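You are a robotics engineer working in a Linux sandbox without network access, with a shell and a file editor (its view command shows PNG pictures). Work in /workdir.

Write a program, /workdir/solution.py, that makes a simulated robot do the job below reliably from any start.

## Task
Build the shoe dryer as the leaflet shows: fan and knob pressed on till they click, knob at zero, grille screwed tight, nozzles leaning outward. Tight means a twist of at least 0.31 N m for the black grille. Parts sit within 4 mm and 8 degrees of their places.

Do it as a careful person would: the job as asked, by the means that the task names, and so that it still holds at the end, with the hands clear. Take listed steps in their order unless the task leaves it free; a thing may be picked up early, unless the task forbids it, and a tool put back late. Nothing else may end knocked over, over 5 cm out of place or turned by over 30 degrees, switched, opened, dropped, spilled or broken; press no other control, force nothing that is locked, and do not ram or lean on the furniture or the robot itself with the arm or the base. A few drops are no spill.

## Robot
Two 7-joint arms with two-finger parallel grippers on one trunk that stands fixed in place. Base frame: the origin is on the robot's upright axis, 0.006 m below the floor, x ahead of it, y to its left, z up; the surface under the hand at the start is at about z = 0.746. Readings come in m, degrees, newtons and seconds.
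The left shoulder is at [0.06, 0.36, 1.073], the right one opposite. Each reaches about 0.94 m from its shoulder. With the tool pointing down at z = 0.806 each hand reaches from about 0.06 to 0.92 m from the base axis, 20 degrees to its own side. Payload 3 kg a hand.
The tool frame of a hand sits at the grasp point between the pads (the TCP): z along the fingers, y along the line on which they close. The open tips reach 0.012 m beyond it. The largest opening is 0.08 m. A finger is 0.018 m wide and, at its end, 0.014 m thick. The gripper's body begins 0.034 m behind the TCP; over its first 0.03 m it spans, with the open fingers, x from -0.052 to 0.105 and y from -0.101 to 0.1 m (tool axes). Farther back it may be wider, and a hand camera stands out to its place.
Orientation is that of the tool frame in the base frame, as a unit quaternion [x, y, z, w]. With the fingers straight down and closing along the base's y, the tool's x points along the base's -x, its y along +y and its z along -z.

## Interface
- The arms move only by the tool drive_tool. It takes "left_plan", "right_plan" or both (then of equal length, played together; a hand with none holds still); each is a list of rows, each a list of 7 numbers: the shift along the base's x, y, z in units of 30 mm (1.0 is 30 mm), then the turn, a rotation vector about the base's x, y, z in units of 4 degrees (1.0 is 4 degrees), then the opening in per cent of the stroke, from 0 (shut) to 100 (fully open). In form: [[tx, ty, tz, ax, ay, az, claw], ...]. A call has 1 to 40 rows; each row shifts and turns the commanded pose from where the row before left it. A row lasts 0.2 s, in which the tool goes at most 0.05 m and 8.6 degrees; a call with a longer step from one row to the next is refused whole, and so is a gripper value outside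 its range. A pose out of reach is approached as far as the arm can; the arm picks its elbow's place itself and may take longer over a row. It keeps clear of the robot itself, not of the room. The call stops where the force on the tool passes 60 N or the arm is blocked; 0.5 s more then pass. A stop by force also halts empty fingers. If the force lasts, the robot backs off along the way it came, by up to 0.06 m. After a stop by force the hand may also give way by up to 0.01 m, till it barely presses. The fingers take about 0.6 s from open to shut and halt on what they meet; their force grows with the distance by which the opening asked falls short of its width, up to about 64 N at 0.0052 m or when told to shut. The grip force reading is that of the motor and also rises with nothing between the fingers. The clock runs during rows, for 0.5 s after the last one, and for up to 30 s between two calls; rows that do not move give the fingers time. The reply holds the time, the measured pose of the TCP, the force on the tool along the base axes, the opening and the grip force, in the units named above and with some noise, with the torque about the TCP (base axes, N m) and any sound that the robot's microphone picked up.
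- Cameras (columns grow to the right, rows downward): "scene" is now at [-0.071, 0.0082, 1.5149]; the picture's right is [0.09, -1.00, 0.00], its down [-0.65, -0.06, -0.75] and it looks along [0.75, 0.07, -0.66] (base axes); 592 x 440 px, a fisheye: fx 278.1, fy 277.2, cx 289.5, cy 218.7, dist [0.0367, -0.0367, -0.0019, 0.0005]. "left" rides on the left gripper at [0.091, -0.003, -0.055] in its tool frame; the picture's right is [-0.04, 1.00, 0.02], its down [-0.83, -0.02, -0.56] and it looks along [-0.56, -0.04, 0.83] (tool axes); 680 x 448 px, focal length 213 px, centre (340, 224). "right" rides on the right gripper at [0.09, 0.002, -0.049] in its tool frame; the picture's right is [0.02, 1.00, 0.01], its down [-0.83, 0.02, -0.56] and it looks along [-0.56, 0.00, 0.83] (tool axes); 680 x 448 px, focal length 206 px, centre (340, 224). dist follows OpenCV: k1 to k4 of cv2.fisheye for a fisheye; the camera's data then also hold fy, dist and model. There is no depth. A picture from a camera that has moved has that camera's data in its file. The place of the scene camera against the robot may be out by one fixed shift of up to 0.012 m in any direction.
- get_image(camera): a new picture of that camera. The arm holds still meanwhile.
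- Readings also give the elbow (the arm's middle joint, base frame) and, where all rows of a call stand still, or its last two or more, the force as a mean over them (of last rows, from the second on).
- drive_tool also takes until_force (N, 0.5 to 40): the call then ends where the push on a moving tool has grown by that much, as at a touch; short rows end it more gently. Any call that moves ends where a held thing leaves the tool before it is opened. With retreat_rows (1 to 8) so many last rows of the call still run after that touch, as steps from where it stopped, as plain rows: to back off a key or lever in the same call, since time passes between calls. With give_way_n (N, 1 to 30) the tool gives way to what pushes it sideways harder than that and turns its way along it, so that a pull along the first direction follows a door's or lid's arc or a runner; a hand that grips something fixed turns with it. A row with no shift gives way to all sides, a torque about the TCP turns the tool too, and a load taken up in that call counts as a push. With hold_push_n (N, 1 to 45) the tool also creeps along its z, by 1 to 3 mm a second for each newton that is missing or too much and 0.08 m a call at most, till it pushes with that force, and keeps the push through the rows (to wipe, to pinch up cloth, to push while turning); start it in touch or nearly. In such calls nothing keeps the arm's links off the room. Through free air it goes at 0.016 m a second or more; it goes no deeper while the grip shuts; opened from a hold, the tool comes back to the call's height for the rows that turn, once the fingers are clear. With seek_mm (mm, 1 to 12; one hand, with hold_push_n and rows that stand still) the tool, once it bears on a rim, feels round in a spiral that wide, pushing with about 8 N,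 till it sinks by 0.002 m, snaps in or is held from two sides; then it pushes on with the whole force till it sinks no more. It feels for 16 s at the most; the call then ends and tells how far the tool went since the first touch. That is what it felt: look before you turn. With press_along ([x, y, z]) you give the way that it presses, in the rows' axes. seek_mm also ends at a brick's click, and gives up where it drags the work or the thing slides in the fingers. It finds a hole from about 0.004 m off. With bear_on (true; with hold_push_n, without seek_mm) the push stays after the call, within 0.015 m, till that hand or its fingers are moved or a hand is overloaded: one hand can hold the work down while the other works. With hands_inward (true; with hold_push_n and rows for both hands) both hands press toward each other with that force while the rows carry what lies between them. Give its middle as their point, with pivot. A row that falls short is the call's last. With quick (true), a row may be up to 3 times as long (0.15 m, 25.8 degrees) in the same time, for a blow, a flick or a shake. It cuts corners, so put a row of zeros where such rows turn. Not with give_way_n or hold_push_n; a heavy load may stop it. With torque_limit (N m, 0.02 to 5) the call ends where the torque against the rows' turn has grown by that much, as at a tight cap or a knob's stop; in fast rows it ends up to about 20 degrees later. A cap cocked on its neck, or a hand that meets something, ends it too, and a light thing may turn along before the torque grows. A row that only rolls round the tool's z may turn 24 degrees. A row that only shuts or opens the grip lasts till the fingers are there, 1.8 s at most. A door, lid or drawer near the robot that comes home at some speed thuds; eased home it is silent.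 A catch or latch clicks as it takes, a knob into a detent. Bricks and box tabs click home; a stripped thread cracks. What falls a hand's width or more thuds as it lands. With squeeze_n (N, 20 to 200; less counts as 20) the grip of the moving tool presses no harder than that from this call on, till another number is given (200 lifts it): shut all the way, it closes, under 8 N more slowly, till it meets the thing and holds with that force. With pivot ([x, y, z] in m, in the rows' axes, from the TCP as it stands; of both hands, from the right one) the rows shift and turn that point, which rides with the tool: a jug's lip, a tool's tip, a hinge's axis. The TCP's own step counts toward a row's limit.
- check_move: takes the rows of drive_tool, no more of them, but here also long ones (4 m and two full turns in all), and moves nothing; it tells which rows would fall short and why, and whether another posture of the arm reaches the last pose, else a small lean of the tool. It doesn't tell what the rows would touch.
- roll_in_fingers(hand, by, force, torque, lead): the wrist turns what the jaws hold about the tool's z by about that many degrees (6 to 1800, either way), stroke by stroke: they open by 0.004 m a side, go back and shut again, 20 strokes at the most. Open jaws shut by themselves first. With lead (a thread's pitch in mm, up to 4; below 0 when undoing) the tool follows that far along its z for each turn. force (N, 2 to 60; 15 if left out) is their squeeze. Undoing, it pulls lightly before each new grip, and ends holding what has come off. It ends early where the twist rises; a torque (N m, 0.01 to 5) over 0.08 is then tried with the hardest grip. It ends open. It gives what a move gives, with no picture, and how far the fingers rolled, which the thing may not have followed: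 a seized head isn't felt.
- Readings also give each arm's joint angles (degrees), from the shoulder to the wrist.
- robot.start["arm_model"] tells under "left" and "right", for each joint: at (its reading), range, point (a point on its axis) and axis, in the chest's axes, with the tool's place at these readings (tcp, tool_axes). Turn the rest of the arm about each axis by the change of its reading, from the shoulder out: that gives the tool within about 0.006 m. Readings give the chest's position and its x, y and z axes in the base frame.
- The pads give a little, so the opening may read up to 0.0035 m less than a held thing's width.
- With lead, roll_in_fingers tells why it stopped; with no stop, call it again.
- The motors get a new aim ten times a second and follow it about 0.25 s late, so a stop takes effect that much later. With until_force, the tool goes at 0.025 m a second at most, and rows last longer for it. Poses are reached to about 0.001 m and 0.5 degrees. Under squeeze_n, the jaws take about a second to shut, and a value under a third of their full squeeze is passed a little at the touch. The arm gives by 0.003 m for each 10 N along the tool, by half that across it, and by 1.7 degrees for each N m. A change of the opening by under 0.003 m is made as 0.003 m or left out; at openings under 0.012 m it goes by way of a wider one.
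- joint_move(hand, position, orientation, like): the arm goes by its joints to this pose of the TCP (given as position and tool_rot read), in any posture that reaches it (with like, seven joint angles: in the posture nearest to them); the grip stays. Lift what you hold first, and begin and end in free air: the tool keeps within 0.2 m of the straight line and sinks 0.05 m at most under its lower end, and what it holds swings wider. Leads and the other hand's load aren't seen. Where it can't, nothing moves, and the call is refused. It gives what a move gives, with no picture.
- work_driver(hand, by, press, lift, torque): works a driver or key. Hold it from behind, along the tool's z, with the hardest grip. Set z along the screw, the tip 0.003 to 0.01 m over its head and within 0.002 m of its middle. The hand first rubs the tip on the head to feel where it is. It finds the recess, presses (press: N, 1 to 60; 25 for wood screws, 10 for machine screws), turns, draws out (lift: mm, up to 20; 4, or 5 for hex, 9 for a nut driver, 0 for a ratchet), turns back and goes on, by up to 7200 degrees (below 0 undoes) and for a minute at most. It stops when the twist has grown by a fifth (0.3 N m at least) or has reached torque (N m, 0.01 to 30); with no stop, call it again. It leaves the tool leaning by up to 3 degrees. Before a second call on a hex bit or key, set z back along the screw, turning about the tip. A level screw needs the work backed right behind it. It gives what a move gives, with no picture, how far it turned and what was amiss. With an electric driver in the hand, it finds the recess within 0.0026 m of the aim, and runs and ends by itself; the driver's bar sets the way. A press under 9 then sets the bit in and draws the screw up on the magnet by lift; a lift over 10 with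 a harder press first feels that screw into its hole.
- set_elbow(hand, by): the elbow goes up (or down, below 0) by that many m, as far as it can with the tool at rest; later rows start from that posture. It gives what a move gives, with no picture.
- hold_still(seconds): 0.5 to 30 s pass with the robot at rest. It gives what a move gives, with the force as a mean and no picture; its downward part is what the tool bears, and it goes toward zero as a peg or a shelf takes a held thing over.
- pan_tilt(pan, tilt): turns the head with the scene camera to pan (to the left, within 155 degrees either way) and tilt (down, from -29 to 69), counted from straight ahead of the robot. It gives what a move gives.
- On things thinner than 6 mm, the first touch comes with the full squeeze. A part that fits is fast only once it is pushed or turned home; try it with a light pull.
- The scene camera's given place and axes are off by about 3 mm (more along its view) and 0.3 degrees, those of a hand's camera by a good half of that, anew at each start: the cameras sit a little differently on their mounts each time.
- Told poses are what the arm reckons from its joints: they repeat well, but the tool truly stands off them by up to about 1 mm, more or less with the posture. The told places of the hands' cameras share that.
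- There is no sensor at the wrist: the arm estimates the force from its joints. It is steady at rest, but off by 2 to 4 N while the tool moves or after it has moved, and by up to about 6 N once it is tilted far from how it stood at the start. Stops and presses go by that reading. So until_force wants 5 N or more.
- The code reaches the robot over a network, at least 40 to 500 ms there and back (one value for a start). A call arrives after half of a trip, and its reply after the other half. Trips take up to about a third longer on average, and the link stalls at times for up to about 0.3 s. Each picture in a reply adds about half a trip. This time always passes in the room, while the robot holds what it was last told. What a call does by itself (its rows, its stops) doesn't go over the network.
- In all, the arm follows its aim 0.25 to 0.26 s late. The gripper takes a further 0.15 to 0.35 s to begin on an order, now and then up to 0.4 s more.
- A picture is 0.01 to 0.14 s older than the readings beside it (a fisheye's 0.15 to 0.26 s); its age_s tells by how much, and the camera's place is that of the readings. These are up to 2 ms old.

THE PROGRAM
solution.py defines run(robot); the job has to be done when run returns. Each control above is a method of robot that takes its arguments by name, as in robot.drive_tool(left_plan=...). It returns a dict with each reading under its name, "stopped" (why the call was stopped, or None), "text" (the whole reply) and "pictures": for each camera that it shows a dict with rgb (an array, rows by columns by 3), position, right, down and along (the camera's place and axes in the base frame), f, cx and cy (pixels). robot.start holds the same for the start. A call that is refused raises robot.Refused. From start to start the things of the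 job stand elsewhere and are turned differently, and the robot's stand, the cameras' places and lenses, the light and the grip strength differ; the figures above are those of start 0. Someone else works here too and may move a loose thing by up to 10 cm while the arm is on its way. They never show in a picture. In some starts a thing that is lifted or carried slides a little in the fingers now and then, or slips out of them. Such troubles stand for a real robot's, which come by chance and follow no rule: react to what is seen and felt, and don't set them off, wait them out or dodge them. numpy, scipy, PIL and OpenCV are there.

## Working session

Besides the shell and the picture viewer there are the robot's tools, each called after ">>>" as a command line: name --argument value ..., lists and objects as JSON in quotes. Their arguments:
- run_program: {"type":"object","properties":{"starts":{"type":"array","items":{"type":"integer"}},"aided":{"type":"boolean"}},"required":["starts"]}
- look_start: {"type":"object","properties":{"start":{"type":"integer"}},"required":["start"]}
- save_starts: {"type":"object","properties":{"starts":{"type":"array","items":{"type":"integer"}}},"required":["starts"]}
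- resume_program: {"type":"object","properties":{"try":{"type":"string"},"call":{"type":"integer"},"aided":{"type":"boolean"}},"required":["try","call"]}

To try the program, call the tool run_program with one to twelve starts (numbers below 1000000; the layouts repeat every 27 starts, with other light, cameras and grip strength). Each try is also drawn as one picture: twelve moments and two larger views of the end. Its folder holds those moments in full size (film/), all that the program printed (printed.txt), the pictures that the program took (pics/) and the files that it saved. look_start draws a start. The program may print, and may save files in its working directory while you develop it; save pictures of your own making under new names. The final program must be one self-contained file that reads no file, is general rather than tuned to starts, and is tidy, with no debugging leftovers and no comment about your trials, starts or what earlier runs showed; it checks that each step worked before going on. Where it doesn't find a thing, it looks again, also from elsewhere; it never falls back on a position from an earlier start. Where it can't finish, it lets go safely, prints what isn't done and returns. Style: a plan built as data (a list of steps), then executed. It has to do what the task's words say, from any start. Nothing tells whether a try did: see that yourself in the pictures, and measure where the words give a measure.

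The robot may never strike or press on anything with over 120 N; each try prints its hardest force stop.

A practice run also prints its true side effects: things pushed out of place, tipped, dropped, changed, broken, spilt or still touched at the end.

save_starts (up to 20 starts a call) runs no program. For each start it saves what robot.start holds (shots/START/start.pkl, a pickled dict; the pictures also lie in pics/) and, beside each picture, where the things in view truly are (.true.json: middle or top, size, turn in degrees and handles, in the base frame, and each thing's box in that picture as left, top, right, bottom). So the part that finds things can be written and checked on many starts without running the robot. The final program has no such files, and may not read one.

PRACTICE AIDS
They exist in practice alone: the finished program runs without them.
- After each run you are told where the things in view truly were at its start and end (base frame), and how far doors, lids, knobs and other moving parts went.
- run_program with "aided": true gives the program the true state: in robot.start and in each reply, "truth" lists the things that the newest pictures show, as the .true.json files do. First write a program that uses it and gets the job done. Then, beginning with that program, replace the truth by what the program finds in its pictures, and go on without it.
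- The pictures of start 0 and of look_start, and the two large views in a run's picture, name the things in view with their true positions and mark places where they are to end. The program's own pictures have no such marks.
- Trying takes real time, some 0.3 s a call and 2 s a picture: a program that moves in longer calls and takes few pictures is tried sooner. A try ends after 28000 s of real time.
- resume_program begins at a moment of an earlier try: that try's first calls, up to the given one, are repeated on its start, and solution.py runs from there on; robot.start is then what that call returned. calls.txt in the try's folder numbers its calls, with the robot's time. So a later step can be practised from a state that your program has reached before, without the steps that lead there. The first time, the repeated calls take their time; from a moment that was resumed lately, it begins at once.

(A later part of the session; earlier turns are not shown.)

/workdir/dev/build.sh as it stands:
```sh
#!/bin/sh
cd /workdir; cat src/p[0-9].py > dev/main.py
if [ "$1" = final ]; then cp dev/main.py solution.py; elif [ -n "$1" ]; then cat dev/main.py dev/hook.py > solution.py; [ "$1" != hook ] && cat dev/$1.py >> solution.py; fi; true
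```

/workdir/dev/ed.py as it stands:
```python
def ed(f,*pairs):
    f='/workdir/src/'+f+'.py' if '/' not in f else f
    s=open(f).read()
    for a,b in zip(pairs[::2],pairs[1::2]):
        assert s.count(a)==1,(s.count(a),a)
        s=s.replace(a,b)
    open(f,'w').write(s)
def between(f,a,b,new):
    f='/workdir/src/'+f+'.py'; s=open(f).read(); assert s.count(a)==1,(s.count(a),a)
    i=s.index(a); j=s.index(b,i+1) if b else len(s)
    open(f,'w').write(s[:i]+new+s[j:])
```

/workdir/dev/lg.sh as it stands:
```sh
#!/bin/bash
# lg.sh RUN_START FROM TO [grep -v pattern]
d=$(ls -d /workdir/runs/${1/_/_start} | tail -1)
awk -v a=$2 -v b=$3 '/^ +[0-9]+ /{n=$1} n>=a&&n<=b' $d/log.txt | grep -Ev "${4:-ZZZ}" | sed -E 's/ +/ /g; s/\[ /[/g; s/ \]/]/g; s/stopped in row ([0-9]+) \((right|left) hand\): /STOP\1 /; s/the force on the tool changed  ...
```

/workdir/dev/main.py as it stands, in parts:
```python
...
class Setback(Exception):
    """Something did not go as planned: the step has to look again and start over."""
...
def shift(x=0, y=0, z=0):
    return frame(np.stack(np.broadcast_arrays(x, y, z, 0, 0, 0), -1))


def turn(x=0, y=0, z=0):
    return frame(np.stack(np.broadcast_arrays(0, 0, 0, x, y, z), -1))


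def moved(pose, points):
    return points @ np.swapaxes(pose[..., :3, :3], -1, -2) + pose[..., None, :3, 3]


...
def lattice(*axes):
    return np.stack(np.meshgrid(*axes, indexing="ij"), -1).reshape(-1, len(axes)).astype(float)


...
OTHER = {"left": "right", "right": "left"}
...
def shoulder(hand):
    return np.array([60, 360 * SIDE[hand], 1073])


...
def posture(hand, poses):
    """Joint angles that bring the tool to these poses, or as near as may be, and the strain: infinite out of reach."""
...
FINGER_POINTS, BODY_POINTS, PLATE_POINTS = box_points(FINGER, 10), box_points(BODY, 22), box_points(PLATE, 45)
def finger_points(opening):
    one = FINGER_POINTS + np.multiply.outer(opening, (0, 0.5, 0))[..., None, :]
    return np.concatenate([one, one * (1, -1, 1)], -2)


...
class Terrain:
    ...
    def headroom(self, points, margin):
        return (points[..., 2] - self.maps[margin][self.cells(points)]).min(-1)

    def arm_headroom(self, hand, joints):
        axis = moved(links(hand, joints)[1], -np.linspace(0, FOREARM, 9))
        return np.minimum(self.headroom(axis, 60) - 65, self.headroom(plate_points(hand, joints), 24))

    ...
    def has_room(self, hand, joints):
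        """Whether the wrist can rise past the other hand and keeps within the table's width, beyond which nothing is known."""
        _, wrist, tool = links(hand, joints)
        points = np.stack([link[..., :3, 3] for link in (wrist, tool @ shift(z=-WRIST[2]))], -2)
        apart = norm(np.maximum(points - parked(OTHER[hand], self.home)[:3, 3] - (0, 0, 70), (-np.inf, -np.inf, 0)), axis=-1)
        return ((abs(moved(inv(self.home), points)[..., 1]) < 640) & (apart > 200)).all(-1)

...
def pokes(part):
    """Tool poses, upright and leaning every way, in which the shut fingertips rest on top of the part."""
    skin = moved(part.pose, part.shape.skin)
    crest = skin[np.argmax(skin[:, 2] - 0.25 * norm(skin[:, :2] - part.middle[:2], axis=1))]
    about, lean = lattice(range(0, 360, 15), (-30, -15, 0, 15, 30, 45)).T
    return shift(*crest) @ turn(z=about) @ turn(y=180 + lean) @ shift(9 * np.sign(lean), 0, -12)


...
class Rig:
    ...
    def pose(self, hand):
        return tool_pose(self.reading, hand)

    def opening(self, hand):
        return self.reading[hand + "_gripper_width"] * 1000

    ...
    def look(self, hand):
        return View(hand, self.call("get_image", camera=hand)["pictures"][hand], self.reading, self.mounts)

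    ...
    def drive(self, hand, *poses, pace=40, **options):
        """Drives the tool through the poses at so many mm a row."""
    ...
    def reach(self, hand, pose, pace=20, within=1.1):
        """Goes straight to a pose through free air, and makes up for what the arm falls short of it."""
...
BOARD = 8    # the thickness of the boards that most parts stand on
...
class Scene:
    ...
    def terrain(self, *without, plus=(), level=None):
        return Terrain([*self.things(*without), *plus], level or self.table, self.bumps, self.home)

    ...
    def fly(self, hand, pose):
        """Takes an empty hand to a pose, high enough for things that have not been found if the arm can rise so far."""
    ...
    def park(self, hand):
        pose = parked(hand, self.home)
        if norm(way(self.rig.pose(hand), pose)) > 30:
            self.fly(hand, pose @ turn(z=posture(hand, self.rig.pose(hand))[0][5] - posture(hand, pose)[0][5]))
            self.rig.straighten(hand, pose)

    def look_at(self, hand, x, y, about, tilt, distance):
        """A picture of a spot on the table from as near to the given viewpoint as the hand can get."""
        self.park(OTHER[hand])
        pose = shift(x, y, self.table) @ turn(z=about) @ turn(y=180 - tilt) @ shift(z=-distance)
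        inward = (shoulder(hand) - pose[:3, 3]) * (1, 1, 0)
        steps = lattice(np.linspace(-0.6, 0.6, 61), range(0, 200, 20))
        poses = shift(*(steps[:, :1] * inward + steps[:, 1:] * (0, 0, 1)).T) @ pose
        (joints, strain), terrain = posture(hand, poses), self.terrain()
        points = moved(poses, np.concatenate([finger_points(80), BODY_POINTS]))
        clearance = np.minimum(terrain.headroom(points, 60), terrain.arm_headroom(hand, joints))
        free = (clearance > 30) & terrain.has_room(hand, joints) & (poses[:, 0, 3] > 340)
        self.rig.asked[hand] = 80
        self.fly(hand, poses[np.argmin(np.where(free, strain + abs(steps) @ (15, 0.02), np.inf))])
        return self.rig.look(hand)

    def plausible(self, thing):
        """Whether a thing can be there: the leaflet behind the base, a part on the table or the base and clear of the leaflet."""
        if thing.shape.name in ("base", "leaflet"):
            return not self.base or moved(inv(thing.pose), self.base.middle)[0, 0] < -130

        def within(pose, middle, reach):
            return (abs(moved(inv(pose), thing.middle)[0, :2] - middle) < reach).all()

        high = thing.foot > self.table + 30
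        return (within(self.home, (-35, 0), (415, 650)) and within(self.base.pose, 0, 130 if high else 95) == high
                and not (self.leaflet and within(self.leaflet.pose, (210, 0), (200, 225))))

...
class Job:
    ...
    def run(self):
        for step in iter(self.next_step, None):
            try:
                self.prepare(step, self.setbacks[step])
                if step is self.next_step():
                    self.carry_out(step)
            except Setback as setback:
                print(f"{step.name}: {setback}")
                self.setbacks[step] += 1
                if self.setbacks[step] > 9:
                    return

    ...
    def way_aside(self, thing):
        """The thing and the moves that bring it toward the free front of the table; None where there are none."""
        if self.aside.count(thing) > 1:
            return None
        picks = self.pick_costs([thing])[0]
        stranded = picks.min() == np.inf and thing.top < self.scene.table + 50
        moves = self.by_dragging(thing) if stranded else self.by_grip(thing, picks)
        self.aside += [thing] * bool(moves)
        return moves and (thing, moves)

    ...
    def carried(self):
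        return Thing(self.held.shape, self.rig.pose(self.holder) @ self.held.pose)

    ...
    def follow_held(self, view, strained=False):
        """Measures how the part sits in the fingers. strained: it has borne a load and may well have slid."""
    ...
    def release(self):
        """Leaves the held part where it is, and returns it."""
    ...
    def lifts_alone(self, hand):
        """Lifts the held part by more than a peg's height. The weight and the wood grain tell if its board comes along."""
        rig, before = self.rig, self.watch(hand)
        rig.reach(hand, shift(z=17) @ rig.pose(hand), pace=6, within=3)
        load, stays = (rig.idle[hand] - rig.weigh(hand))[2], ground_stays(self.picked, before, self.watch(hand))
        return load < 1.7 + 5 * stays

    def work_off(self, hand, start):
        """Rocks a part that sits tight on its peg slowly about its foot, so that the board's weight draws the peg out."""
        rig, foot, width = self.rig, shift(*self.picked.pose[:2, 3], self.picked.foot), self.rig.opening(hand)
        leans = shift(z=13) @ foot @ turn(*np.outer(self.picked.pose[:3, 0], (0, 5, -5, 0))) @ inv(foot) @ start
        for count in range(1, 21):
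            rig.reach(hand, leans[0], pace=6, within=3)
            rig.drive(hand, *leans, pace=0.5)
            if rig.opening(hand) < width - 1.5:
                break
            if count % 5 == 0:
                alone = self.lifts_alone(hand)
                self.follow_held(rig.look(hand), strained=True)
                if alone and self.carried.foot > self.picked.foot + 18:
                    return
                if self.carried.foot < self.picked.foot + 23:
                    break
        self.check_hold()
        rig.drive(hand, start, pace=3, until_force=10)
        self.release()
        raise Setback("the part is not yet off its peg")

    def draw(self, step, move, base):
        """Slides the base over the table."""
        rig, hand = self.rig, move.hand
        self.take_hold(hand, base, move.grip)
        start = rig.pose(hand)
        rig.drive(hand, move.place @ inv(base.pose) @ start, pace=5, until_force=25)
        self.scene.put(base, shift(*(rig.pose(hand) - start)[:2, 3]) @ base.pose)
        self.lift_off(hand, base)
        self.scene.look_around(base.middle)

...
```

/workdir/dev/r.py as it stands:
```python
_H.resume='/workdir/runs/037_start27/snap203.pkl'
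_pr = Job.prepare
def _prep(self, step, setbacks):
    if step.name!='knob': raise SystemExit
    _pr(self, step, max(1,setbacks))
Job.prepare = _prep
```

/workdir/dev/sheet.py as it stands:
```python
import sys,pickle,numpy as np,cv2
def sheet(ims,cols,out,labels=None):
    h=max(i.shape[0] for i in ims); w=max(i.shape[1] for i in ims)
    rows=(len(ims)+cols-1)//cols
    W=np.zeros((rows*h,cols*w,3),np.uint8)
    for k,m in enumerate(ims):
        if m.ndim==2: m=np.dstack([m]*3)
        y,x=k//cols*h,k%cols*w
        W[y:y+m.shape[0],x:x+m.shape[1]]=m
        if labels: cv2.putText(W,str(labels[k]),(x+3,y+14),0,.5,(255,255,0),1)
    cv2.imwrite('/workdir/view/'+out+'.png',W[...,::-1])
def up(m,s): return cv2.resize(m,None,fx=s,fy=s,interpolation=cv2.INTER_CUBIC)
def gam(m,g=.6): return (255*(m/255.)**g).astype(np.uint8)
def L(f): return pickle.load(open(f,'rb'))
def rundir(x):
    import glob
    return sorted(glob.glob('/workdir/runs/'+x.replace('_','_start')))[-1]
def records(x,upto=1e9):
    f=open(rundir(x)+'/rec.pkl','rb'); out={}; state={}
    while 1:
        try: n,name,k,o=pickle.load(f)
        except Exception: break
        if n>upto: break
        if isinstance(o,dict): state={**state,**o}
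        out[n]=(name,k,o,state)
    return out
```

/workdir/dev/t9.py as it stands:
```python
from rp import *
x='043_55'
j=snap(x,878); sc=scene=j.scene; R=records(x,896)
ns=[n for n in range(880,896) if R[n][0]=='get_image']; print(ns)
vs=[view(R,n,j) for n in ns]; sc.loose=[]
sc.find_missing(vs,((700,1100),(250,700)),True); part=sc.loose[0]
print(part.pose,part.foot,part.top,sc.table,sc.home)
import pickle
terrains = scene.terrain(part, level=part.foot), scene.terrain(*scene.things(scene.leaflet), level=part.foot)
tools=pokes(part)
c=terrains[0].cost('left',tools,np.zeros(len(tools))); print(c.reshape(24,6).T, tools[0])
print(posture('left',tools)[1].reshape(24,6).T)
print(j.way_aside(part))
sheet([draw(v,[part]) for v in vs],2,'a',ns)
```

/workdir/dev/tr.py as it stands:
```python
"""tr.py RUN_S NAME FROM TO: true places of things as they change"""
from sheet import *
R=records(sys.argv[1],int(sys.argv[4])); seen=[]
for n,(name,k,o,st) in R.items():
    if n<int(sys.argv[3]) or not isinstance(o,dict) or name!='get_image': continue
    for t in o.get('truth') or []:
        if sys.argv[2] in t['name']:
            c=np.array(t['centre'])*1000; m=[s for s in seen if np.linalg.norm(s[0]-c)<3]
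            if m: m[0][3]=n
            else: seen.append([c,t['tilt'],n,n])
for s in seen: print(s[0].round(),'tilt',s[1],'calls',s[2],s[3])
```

View /workdir/view/a.png

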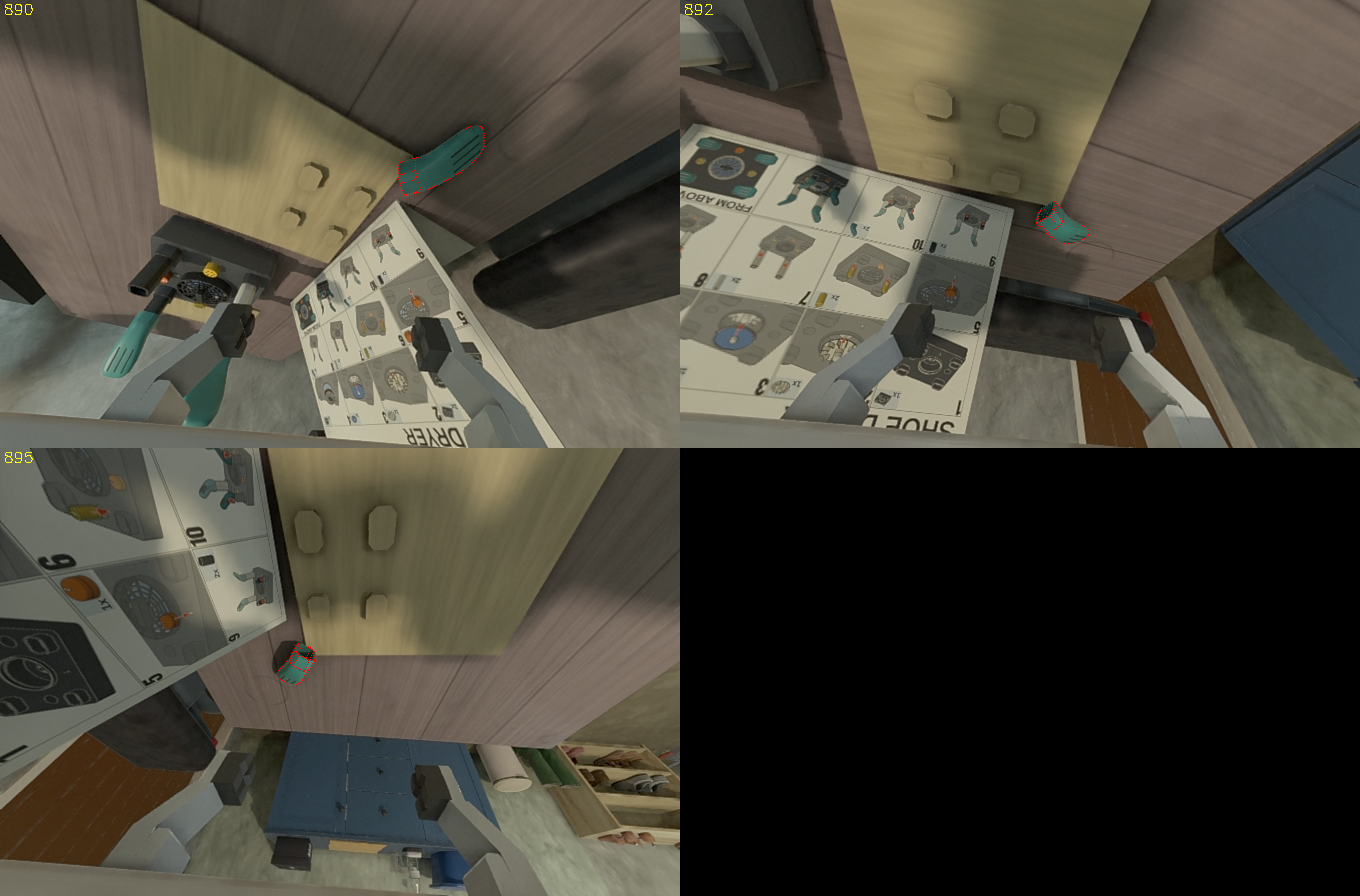

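```bash
cd /workdir/dev; cat ed.py; cat > e.py <<'E'
from ed import *
between('p4','    def work_off(self','    def draw(self','''    def work_off(self, hand, start):
        """Rocks a part that sits tight on its peg slowly about its foot, so that the board's weight draws the peg out."""
        rig, foot, width = self.rig, shift(*self.picked.pose[:2, 3], self.picked.foot), self.rig.opening(hand)
        leans = shift(z=13) @ foot @ turn(*np.outer(self.picked.pose[:3, 0], (0, 5, -5, 0))) @ inv(foot) @ start
        board = self.scene.table + BOARD
        for count in range(1, 21):
            rig.reach(hand, leans[0], pace=6, within=3)
            rig.drive(hand, *leans, pace=0.5)
            slipping = rig.opening(hand) < width - 1.5
            if slipping or count % 5 == 0:
                alone = self.lifts_alone(hand)
                self.follow_held(rig.look(hand), strained=True)
                if alone and self.carried.foot > board + 18:
                    return
                if slipping or self.carried.foot < self.picked.foot + 23:
                    break
        back = shift(*(self.picked.pose - self.carried.pose)[:2, 3], min(0, board + 5 - self.carried.foot))
        rig.drive(hand, back @ rig.pose(hand), pace=3, until_force=10)
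        self.release()
        raise Setback("the part is not yet off its peg")

''')
between('p4','    def look_at(self','    def plausible(self','''    def look_at(self, hand, x, y, about, tilt, distance):
        """A picture of a spot on the table from as near to the given viewpoint as the hand can get."""
        self.park(OTHER[hand])
        inward, up, turned = lattice(np.linspace(-0.6, 0.6, 49), range(0, 200, 20), (-40, -20, 0, 20, 40)).T
        spots = (x, y) + np.outer(inward, shoulder(hand)[:2] - (x, y))
        poses = shift(*spots.T, self.table + up) @ turn(z=about + turned) @ turn(y=180 - tilt) @ shift(z=-distance)
        (joints, strain), terrain = posture(hand, poses), self.terrain()
        points = moved(poses, np.concatenate([finger_points(80)[::4], BODY_POINTS]))
        clearance = np.minimum(terrain.headroom(points, 60), terrain.arm_headroom(hand, joints))
        free = (clearance > 30) & terrain.has_room(hand, joints) & (poses[:, 0, 3] > 340)
        cost = np.where(free, strain + 15 * abs(inward) + 0.02 * up + 0.05 * abs(turned), np.inf)
        if cost.min() < np.inf:
            self.rig.asked[hand] = 80
            self.fly(hand, poses[cost.argmin()])
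        return self.rig.look(hand)

''')
ed('p4','thing.top < self.scene.table + 50','thing.top < self.scene.table + 62','if self.setbacks[step] > 9:','if self.setbacks[step] > 11:')
ed('p3','(-30, -15, 0, 15, 30, 45)','(-30, -15, 0, 15, 30, 45, 60)')
E
python3 e.py; ./build.sh; python3 t9.py | tail -5; grep -n "def ground_stays" -A28 ../src/p2.py
```

```text
def ed(f,*pairs):
    f='/workdir/src/'+f+'.py' if '/' not in f else f
    s=open(f).read()
    for a,b in zip(pairs[::2],pairs[1::2]):
        assert s.count(a)==1,(s.count(a),a)
        s=s.replace(a,b)
    open(f,'w').write(s)
def between(f,a,b,new):
    f='/workdir/src/'+f+'.py'; s=open(f).read(); assert s.count(a)==1,(s.count(a),a)
    i=s.index(a); j=s.index(b,i+1) if b else len(s)
    open(f,'w').write(s[:i]+new+s[j:])
 [ -0.98  -0.     0.2  767.84]
 [  0.     0.     0.     1.  ]] 740.7426990255226 792.8860559021894 738.9281766608077 [[  0.99   0.1    0.   713.35]
 [ -0.1    0.99   0.    94.64]
 [ -0.    -0.     1.   738.07]
 [  0.     0.     0.     1.  ]]
247:def ground_stays(part, before, after):
248-    """From 0 to 1, how clearly the wood grain around the part's foot is in the same place in both views."""
249-    ground = part.pose[:3, 3] * (1, 1, 0) + lattice(range(-60, 61), range(-60, 61), part.foot)
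250-    old, new = (moved(view.inward, ground) for view in (before, after))
251-    bare = cv2.erode(np.uint8(~before.covered([part])), np.ones((13, 13))) > 0
252-    telling = (before.shows(old) & before.shows(new) & before.sample(bare, old) & before.sample(bare, new)
253-               & (norm(before.pixel(old) - before.pixel(new), axis=1) > 2))
254-    if telling.sum() < 500:
255-        return 0
256-    return max(0, np.corrcoef(before.sample(before.grain, old[telling]), after.sample(after.grain, new[telling]))[0, 1])
257-
258-
259-def twins(thing, turns):
260-    return [thing] + [Thing(thing.shape, thing.pose @ thing.shape.about_middle(turn(*vector))) for vector in turns]
261-
262-
263-def as_marked(thing, views, others, bias):
264-    """The thing, turned so that its marks are where the pictures show them."""
265-    turns = thing.shape.kind.told_apart
266-    thing = max(twins(thing, turns), key=lambda twin: marking(twin, views, others) + bias(twin)) if turns else thing
267-    return fit(thing, views, others, (0.3, 0.3, 0.3, 0, 0, 6), thing.pose) if thing.shape.name == "knob" else thing
268-
269-
270-def calibrate(base, views, others):
271-    """The base with its true size and pose. Corrects the mounts of the cameras so that all views agree on it."""
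272-    spread = np.array([3, 3, 3, 0.05, 0.05, 1, 0.03] + [2, 2, 3, 0.25, 0.25, 0.25] * 2)
273-    mounts = views[0].mounts
274-    for blurs in ((2.5, 2.5, 2, 2, 1.5, 1.5), (1.5, 1.2, 1, 1, 0.8, 0.8), (0.7, 0.6, 0.5, 0.5)):
275-        lines, motions = outlines(base, views, others, 5), []Traceback (most recent call last):
  File "/workdir/dev/t9.py", line 11, in <module>
    c=terrains[0].cost('left',tools,np.zeros(len(tools))); print(c.reshape(24,6).T, tools[0])
                                                                 ~~~~~~~~~^^^^^^
ValueError: cannot reshape array of size 168 into shape (24,6)
```

```bash
cd /workdir/dev; sed -i 's/reshape(24,6)/reshape(24,7)/g' t9.py; python3 t9.py | tail -7 | cut -c1-250; ./rs.sh 043_55 643; cat rs.sh
```

```text
(Thing(shape=<rp.Shape object at 0x7fc4b70e28b0>, pose=array([[  0.11,  -0.82,   0.56, 921.18],
       [  0.16,   0.58,   0.8 , 468.38],
       [ -0.98,  -0.  ,   0.2 , 767.84],
       [  0.  ,   0.  ,   0.  ,   1.  ]])), [Move(action='drag', hand='left', grip=np.int64(76), place=array([[  0.11,  -0.82,   0.56, 850.28],
       [  0.16,   0.58,   0.8 , 468.38],
       [ -0.98,  -0.  ,   0.2 , 767.84],
       [  0.  ,   0.  ,   0.  ,   1.  ]]))])
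#!/bin/bash
# rs.sh RUN_START CALL [max setbacks]
cat > /workdir/dev/r.py <<F
_H.resume='/workdir/runs/${1/_/_start}/snap$2.pkl'
_pr = Job.prepare; _cnt = [0]
def _prep(self, step, setbacks):
    _cnt[0] += setbacks > 0
    if _cnt[0] > ${3:-0}: raise SystemExit
    _pr(self, step, setbacks)
Job.prepare = _prep
F
/workdir/dev/build.sh r
```

>>> resume_program --try "043_start55" --call 643 --aided true

```text
start 55: the program ran to its end; ended at 1037 s after 41 calls; force stops 0; side effects: none; picture: runs/044_start55/film.png
truly, at the start (base frame, m): shoe dryer base middle [0.712, 0.096, 0.776], turned -96.0 degrees; short black duct middle [0.751, -0.176, 0.783], turned 138.0 degrees; teal nozzle middle [0.893, 0.447, 0.795], turned 79.0 degrees; short black duct middle [0.726, -0.101, 0.783], turned 34.0 degrees; teal nozzle middle [0.824, 0.502, 0.794], turned 38.0 degrees; long white duct middle [0.806, -0.097, 0.811], turned -168.0 degrees; teal nozzle middle [0.845, 0.313, 0.794], turned 151.0 degrees; long white duct middle [0.76, -0.309, 0.803], turned 166.0 degrees; teal nozzle middle [0.754, 0.371, 0.794], turned 102.0 degrees; yellow charcoal cartridge middle [0.84, -0.288, 0.762], turned -135.0 degrees; yellow charcoal cartridge middle [0.587, -0.238, 0.769], turned -96.0 degrees; blue filter middle [0.634, 0.498, 0.754], turned 166.0 degrees; white fan wheel middle [0.625, -0.139, 0.758], turned -96.0 degrees; black grille middle [0.614, 0.368, 0.762], turned -109.0 degrees; orange timer knob middle [0.723, 0.437, 0.755], turned 87.0 degrees; duct board middle [0.695, -0.184, 0.748], turned -96.0 degrees
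truly, at the end (base frame, m): shoe dryer base middle [0.713, 0.095, 0.776], turned -96.0 degrees; short black duct middle [0.65, 0.182, 0.831], turned 84.0 degrees; teal nozzle middle [0.889, 0.447, 0.796], turned 80.0 degrees; short black duct middle [0.635, 0.023, 0.831], turned 85.0 degrees; teal nozzle middle [0.634, 0.009, 0.897], turned -95.0 degrees; long white duct middle [0.79, 0.167, 0.859], turned 84.0 degrees; teal nozzle middle [0.792, 0.18, 0.953], turned 85.0 degrees; long white duct middle [0.775, 0.009, 0.859], turned -96.0 degrees; teal nozzle middle [0.773, -0.003, 0.953], turned -96.0 degrees; yellow charcoal cartridge middle [0.705, 0.015, 0.786], turned -43.0 degrees; yellow charcoal cartridge middle [0.721, 0.175, 0.786], turned -118.0 degrees; blue filter middle [0.714, 0.095, 0.801], turned 132.0 degrees; black grille middle [0.713, 0.095, 0.81], turned 95.0 degrees; orange timer knob middle [0.636, 0.103, 0.802], turned -96.0 degrees; nozzle board middle [0.756, 0.411, 0.749], turned -99.0 degrees; shoe dryer leaflet middle [1.022, 0.207, 0.871], turned -96.0 degrees
[684] second low nozzle: the part is not yet off its peg
```

```bash
cd /workdir/dev; ./rs.sh 043_55 643 12
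```

```text
(no output)
```

>>> resume_program --try "043_start55" --call 643 --aided true

```text
start 55: the program ran to its end; ended at 1445 s after 234 calls; force stops 0; side effects: none; picture: runs/045_start55/film.png
truly, at the start (base frame, m): shoe dryer base middle [0.712, 0.096, 0.776], turned -96.0 degrees; short black duct middle [0.751, -0.176, 0.783], turned 138.0 degrees; teal nozzle middle [0.893, 0.447, 0.795], turned 79.0 degrees; short black duct middle [0.726, -0.101, 0.783], turned 34.0 degrees; teal nozzle middle [0.824, 0.502, 0.794], turned 38.0 degrees; long white duct middle [0.806, -0.097, 0.811], turned -168.0 degrees; teal nozzle middle [0.845, 0.313, 0.794], turned 151.0 degrees; long white duct middle [0.76, -0.309, 0.803], turned 166.0 degrees; teal nozzle middle [0.754, 0.371, 0.794], turned 102.0 degrees; yellow charcoal cartridge middle [0.84, -0.288, 0.762], turned -135.0 degrees; yellow charcoal cartridge middle [0.587, -0.238, 0.769], turned -96.0 degrees; blue filter middle [0.634, 0.498, 0.754], turned 166.0 degrees; white fan wheel middle [0.625, -0.139, 0.758], turned -96.0 degrees; black grille middle [0.614, 0.368, 0.762], turned -109.0 degrees; orange timer knob middle [0.723, 0.437, 0.755], turned 87.0 degrees; duct board middle [0.695, -0.184, 0.748], turned -96.0 degrees
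truly, at the end (base frame, m): shoe dryer base middle [0.713, 0.095, 0.776], turned -96.0 degrees; short black duct middle [0.651, 0.181, 0.831], turned 84.0 degrees; teal nozzle middle [0.652, 0.194, 0.897], turned 85.0 degrees; short black duct middle [0.635, 0.023, 0.831], turned 85.0 degrees; teal nozzle middle [0.634, 0.009, 0.897], turned -95.0 degrees; long white duct middle [0.79, 0.167, 0.859], turned 84.0 degrees; teal nozzle middle [0.792, 0.18, 0.953], turned 85.0 degrees; long white duct middle [0.775, 0.009, 0.859], turned -96.0 degrees; teal nozzle middle [0.773, -0.003, 0.953], turned -96.0 degrees; yellow charcoal cartridge middle [0.705, 0.015, 0.786], turned -43.0 degrees; yellow charcoal cartridge middle [0.721, 0.175, 0.786], turned -118.0 degrees; blue filter middle [0.714, 0.095, 0.801], turned 132.0 degrees; black grille middle [0.713, 0.095, 0.81], turned 95.0 degrees; orange timer knob middle [0.636, 0.103, 0.802], turned -96.0 degrees
[686] second low nozzle: the part is not yet off its peg
[745] second low nozzle: the part is not yet off its peg
[805] second low nozzle: the part is not yet off its peg
[877] The shoe dryer is built.
[877] time 1444.8 cpu 39
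```

```bash
cd /workdir/dev; W=170 ./lg.sh 045_55 643 1300 | grep  "ROUTE\|LOAD\|!!\|search\|STOP\|until_force=10\|held" | head -70; python3 tr.py 045_55 "nozzle board" 643 1300
```

```text
 held nozzle 0.49 0.53 [0.4 -0.8 0.1 0.1 -0. -0.3] err [-0.3 -0.9 0.9] yaw 0 tilt 1.0/0
 held nozzle 0.44 0.55 [-0. -0.4 0.1 0.2 -0. -0.5] err [-0.6 -0.6 1.6] yaw -1 tilt 1.3/3
 LOAD 4.5 stays 0.19 nozzle STUCK foot 8.8 [('noz', 39)]
 held nozzle 0.37 0.55 [1.3 0.9 4.6 0.2 -4. 1.8] err [-2.3 -0.1 0.6] yaw 0 tilt 4.1/1
 held nozzle 0.45 0.57 [-3.8 -0.5 2.5 0.4 -4.6 0.8] err [-2.5 -0.4 0.1] yaw 0 tilt 8.5/5
 LOAD 4.0 stays 0.00 nozzle STUCK foot 8.8 [('noz', 49)]
 held nozzle 0.56 0.57 [-0. -0. 0. 0.1 -0. 0.2] err [-2.6 -0.4 0.1] yaw 0 tilt 8.6/5
 held nozzle 0.45 0.58 [4. 0.7 -1.4 -0.1 3.1 1.1] err [-4.2 -0.2 1.] yaw -0 tilt 6.8/1
 held nozzle 0.45 0.57 [-3.4 0. 1.6 0.2 -3.8 0.4] err [-4.1 -0.4 0.1] yaw -1 tilt 10.0/5
 LOAD 5.3 stays 0.00 nozzle STUCK foot 8.8 [('noz', 49)]
 held nozzle 0.57 0.57 [-0. -0. 0. 0. -0. 0.1] err [-4.1 -0.5 0.1] yaw -1 tilt 10.1/5
 684 t1038 L pick/work_off/drive 7 [-5.1 3.6 -19.2] until_force=10 -> [887.2 460.8 825.7] F [-0.7 0.1 -2.2] Tz 0.15 w20.7 E30
!! second low nozzle: the part is not yet off its peg
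 search nozzle (array([887.8, 446.6, 797.8]), 'err [-1.2 -0.4 1.8] yaw 2 tilt 0.0/0')
 ROUTE nozzle [887.8 446.6 797.8] pick left g523 lean48 insert left g523 lean48
 held nozzle 0.49 0.53 [0.2 -0.9 0.1 0.3 -0. -0.6] err [-0.8 -0.3 0.4] yaw 1 tilt 0.8/0
 held nozzle 0.45 0.54 [-0.1 -0.4 0. 0.3 -0. -0.6] err [-1.7 -0.2 1.] yaw 1 tilt 1.2/3
 LOAD 5.2 stays 0.11 nozzle STUCK foot 9.3 [('noz', 39)]
 held nozzle 0.36 0.56 [0.2 0.6 4.5 0.2 -4.2 1.6] err [-3. -0.6 0.9] yaw 1 tilt 4.1/1
 held nozzle 0.44 0.55 [-0.4 -0.1 0.1 0.3 -0. -0.1] err [-2.9 -0.5 0.6] yaw -1 tilt 4.1/5
 LOAD 4.3 stays 0.00 nozzle STUCK foot 9.3 [('noz', 49)]
 held nozzle 0.46 0.55 [-3.4 -0. 2.7 0.4 -4.3 1.1] err [-2.4 -1.1 0.1] yaw 0 tilt 8.2/5
 held nozzle 0.5 0.57 [0.7 -0.1 0.2 -0.1 0.1 0.4] err [-2. -1.2 0.4] yaw 2 tilt 8.6/1
 held nozzle 0.56 0.56 [0.2 0.3 0.1 0.2 0. 0.1] err [-3.3 -0.6 0.8] yaw -0 tilt 8.6/4
 LOAD 5.6 stays 0.00 nozzle STUCK foot 9.3 [('noz', 48)]
 held nozzle 0.56 0.57 [-0. -0. 0. 0.1 0. 0.2] err [-3.4 -0.6 0.7] yaw -0 tilt 8.7/4
 743 t1165 L pick/work_off/drive 8 [-6.4 4.2 -20.3] until_force=10 -> [880.6 460.1 826.2] F [-0.6 -0.3 -2.6] Tz 0.05 w20.7 E34
!! second low nozzle: the part is not yet off its peg
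 search nozzle (array([883.1, 446.2, 797.3]), 'err [0.1 -0.8 0.3] yaw 1 tilt 0.0/0')
 ROUTE nozzle [883.1 446.2 797.3] pick left g523 lean48 insert left g523 lean48
 held nozzle 0.48 0.52 [0.3 -1.2 0.1 0.4 -0. -0.8] err [-1.3 -0.6 0.3] yaw 2 tilt 0.9/0
 held nozzle 0.43 0.53 [-3.7 0.2 2.7 1.1 -5.9 1.9] err [-1.8 -0.5 0.3] yaw 2 tilt 6.1/3
 LOAD 4.2 stays 0.11 nozzle STUCK foot 10.2 [('noz', 40)]
 held nozzle 0.36 0.57 [2.6 -0.4 2.6 0.7 0.4 1.1] err [-2.2 -0.8 0.4] yaw -1 tilt 6.5/2
 held nozzle 0.47 0.54 [-0.2 0. -0. 0.1 -0. -0.1] err [-3.2 -0.8 0.2] yaw -2 tilt 6.4/5
 LOAD 5.7 stays 0.00 nozzle STUCK foot 10.2 [('noz', 50)]
 held nozzle 0.48 0.54 [-2.9 -0.3 1.6 0.5 -3.2 0.9] err [-2.8 -1.1 0.4] yaw -1 tilt 9.6/5
 held nozzle 0.46 0.57 [3.6 0.5 -1.3 0. 2.8 0.3] err [-3.2 -0.5 1.1] yaw -1 tilt 7.4/1
 held nozzle 0.49 0.56 [0. -1. 0. 0. -0. -0.4] err [-4.5 -0.9 0.7] yaw -2 tilt 7.0/4
 LOAD 4.2 stays 0.00 nozzle STUCK foot 10.2 [('noz', 49)]
 held nozzle 0.49 0.56 [-3.3 -0.2 2.4 0.2 -3.7 0.5] err [-3.6 -1.5 0.3] yaw -1 tilt 10.3/4
 803 t1294 L pick/work_off/drive 8 [-6.4 5.7 -21.3] until_force=10 -> [874.2 461. 825.9] F [-0.6 -0.4 -3.3] Tz -0.05 w20.7 E14
!! second low nozzle: the part is not yet off its peg
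 search nozzle (array([875.5, 446.4, 799.4]), 'err [-0.5 -1.6 1.4] yaw 1 tilt 0.0/1')
 ROUTE nozzle [875.5 446.4 799.4] pick left g695 lean41 insert left g695 lean41
 held nozzle 0.44 0.49 [0.1 -0.4 0.1 0.3 -0. -0.5] err [-1.6 -0.7 0.6] yaw -1 tilt 1.2/1
 held nozzle 0.36 0.45 [-0. 0.6 -0. -0.2 -0. 0.1] err [-2.4 -0.8 0.5] yaw -1 tilt 0.9/3
 LOAD 3.7 stays 0.00 nozzle STUCK foot 11.7 [('noz', 40)]
 held nozzle 0.21 0.31 [6.8 4.1 -4.4 -3.2 5.3 2.1] err [-3.3 1.5 4.4] yaw -2 tilt 4.4/7
 held nozzle 0.33 0.5 [-4.9 3. 5.3 -1.9 -5.2 1.8] err [-1.9 -0.3 0.7] yaw 1 tilt 5.8/7
 LOAD 1.1 stays 0.66 nozzle free foot 11.7 [('noz', 21)]
 held nozzle 0.49 0.49 [-0. 0.1 -0. -0. -0. 0.1] err [-1.9 -0.3 0.7] yaw 1 tilt 5.8/7
 held nozzle 0.56 0.56 [-0.1 0. 0. 0.1 -0. 0.1] err [-2.1 -0.4 0.8] yaw 0 tilt 0.5/3
 held nozzle 0.56 0.56 [0.2 -0.2 0.1 0. 0. -0.1] err [-2.3 -0.7 0.8] yaw 1 tilt 0.3/3
 861 t1419 L insert/lower/drive 7 [0.1 -0.1 -30.7] until_force=6 -> [646.9 212.9 930.1] F [-1.3 -0.5 0.1] Tz -0.03 w16.7 E19 STOP7 force
!! The shoe dryer is built.
!! time 1444.8 cpu 39
[760. 414. 749.] tilt 0 calls 647 656
[763. 411. 758.] tilt 3 calls 659 659
[761. 409. 753.] tilt 2 calls 671 679
[766. 405. 763.] tilt 5 calls 674 683
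[756. 412. 749.] tilt 0 calls 698 715
[759. 408. 758.] tilt 3 calls 718 718
[758. 403. 753.] tilt 2 calls 730 738
[763. 400. 763.] tilt 5 calls 733 742
[751. 406. 749.] tilt 0 calls 758 775
[756. 403. 758.] tilt 4 calls 778 778
[754. 398. 754.] tilt 2 calls 790 798
[759. 394. 763.] tilt 5 calls 793 802
[746. 402. 749.] tilt 0 calls 817 832
[749. 403. 758.] tilt 3 calls 835 835
[742. 419. 749.] tilt 0 calls 847 867
```

```bash
cd /workdir/dev; ./build.sh hook; df -h /workdir | tail -1
```

```text
/dev/vda        252G   26G   56G  32% /
```

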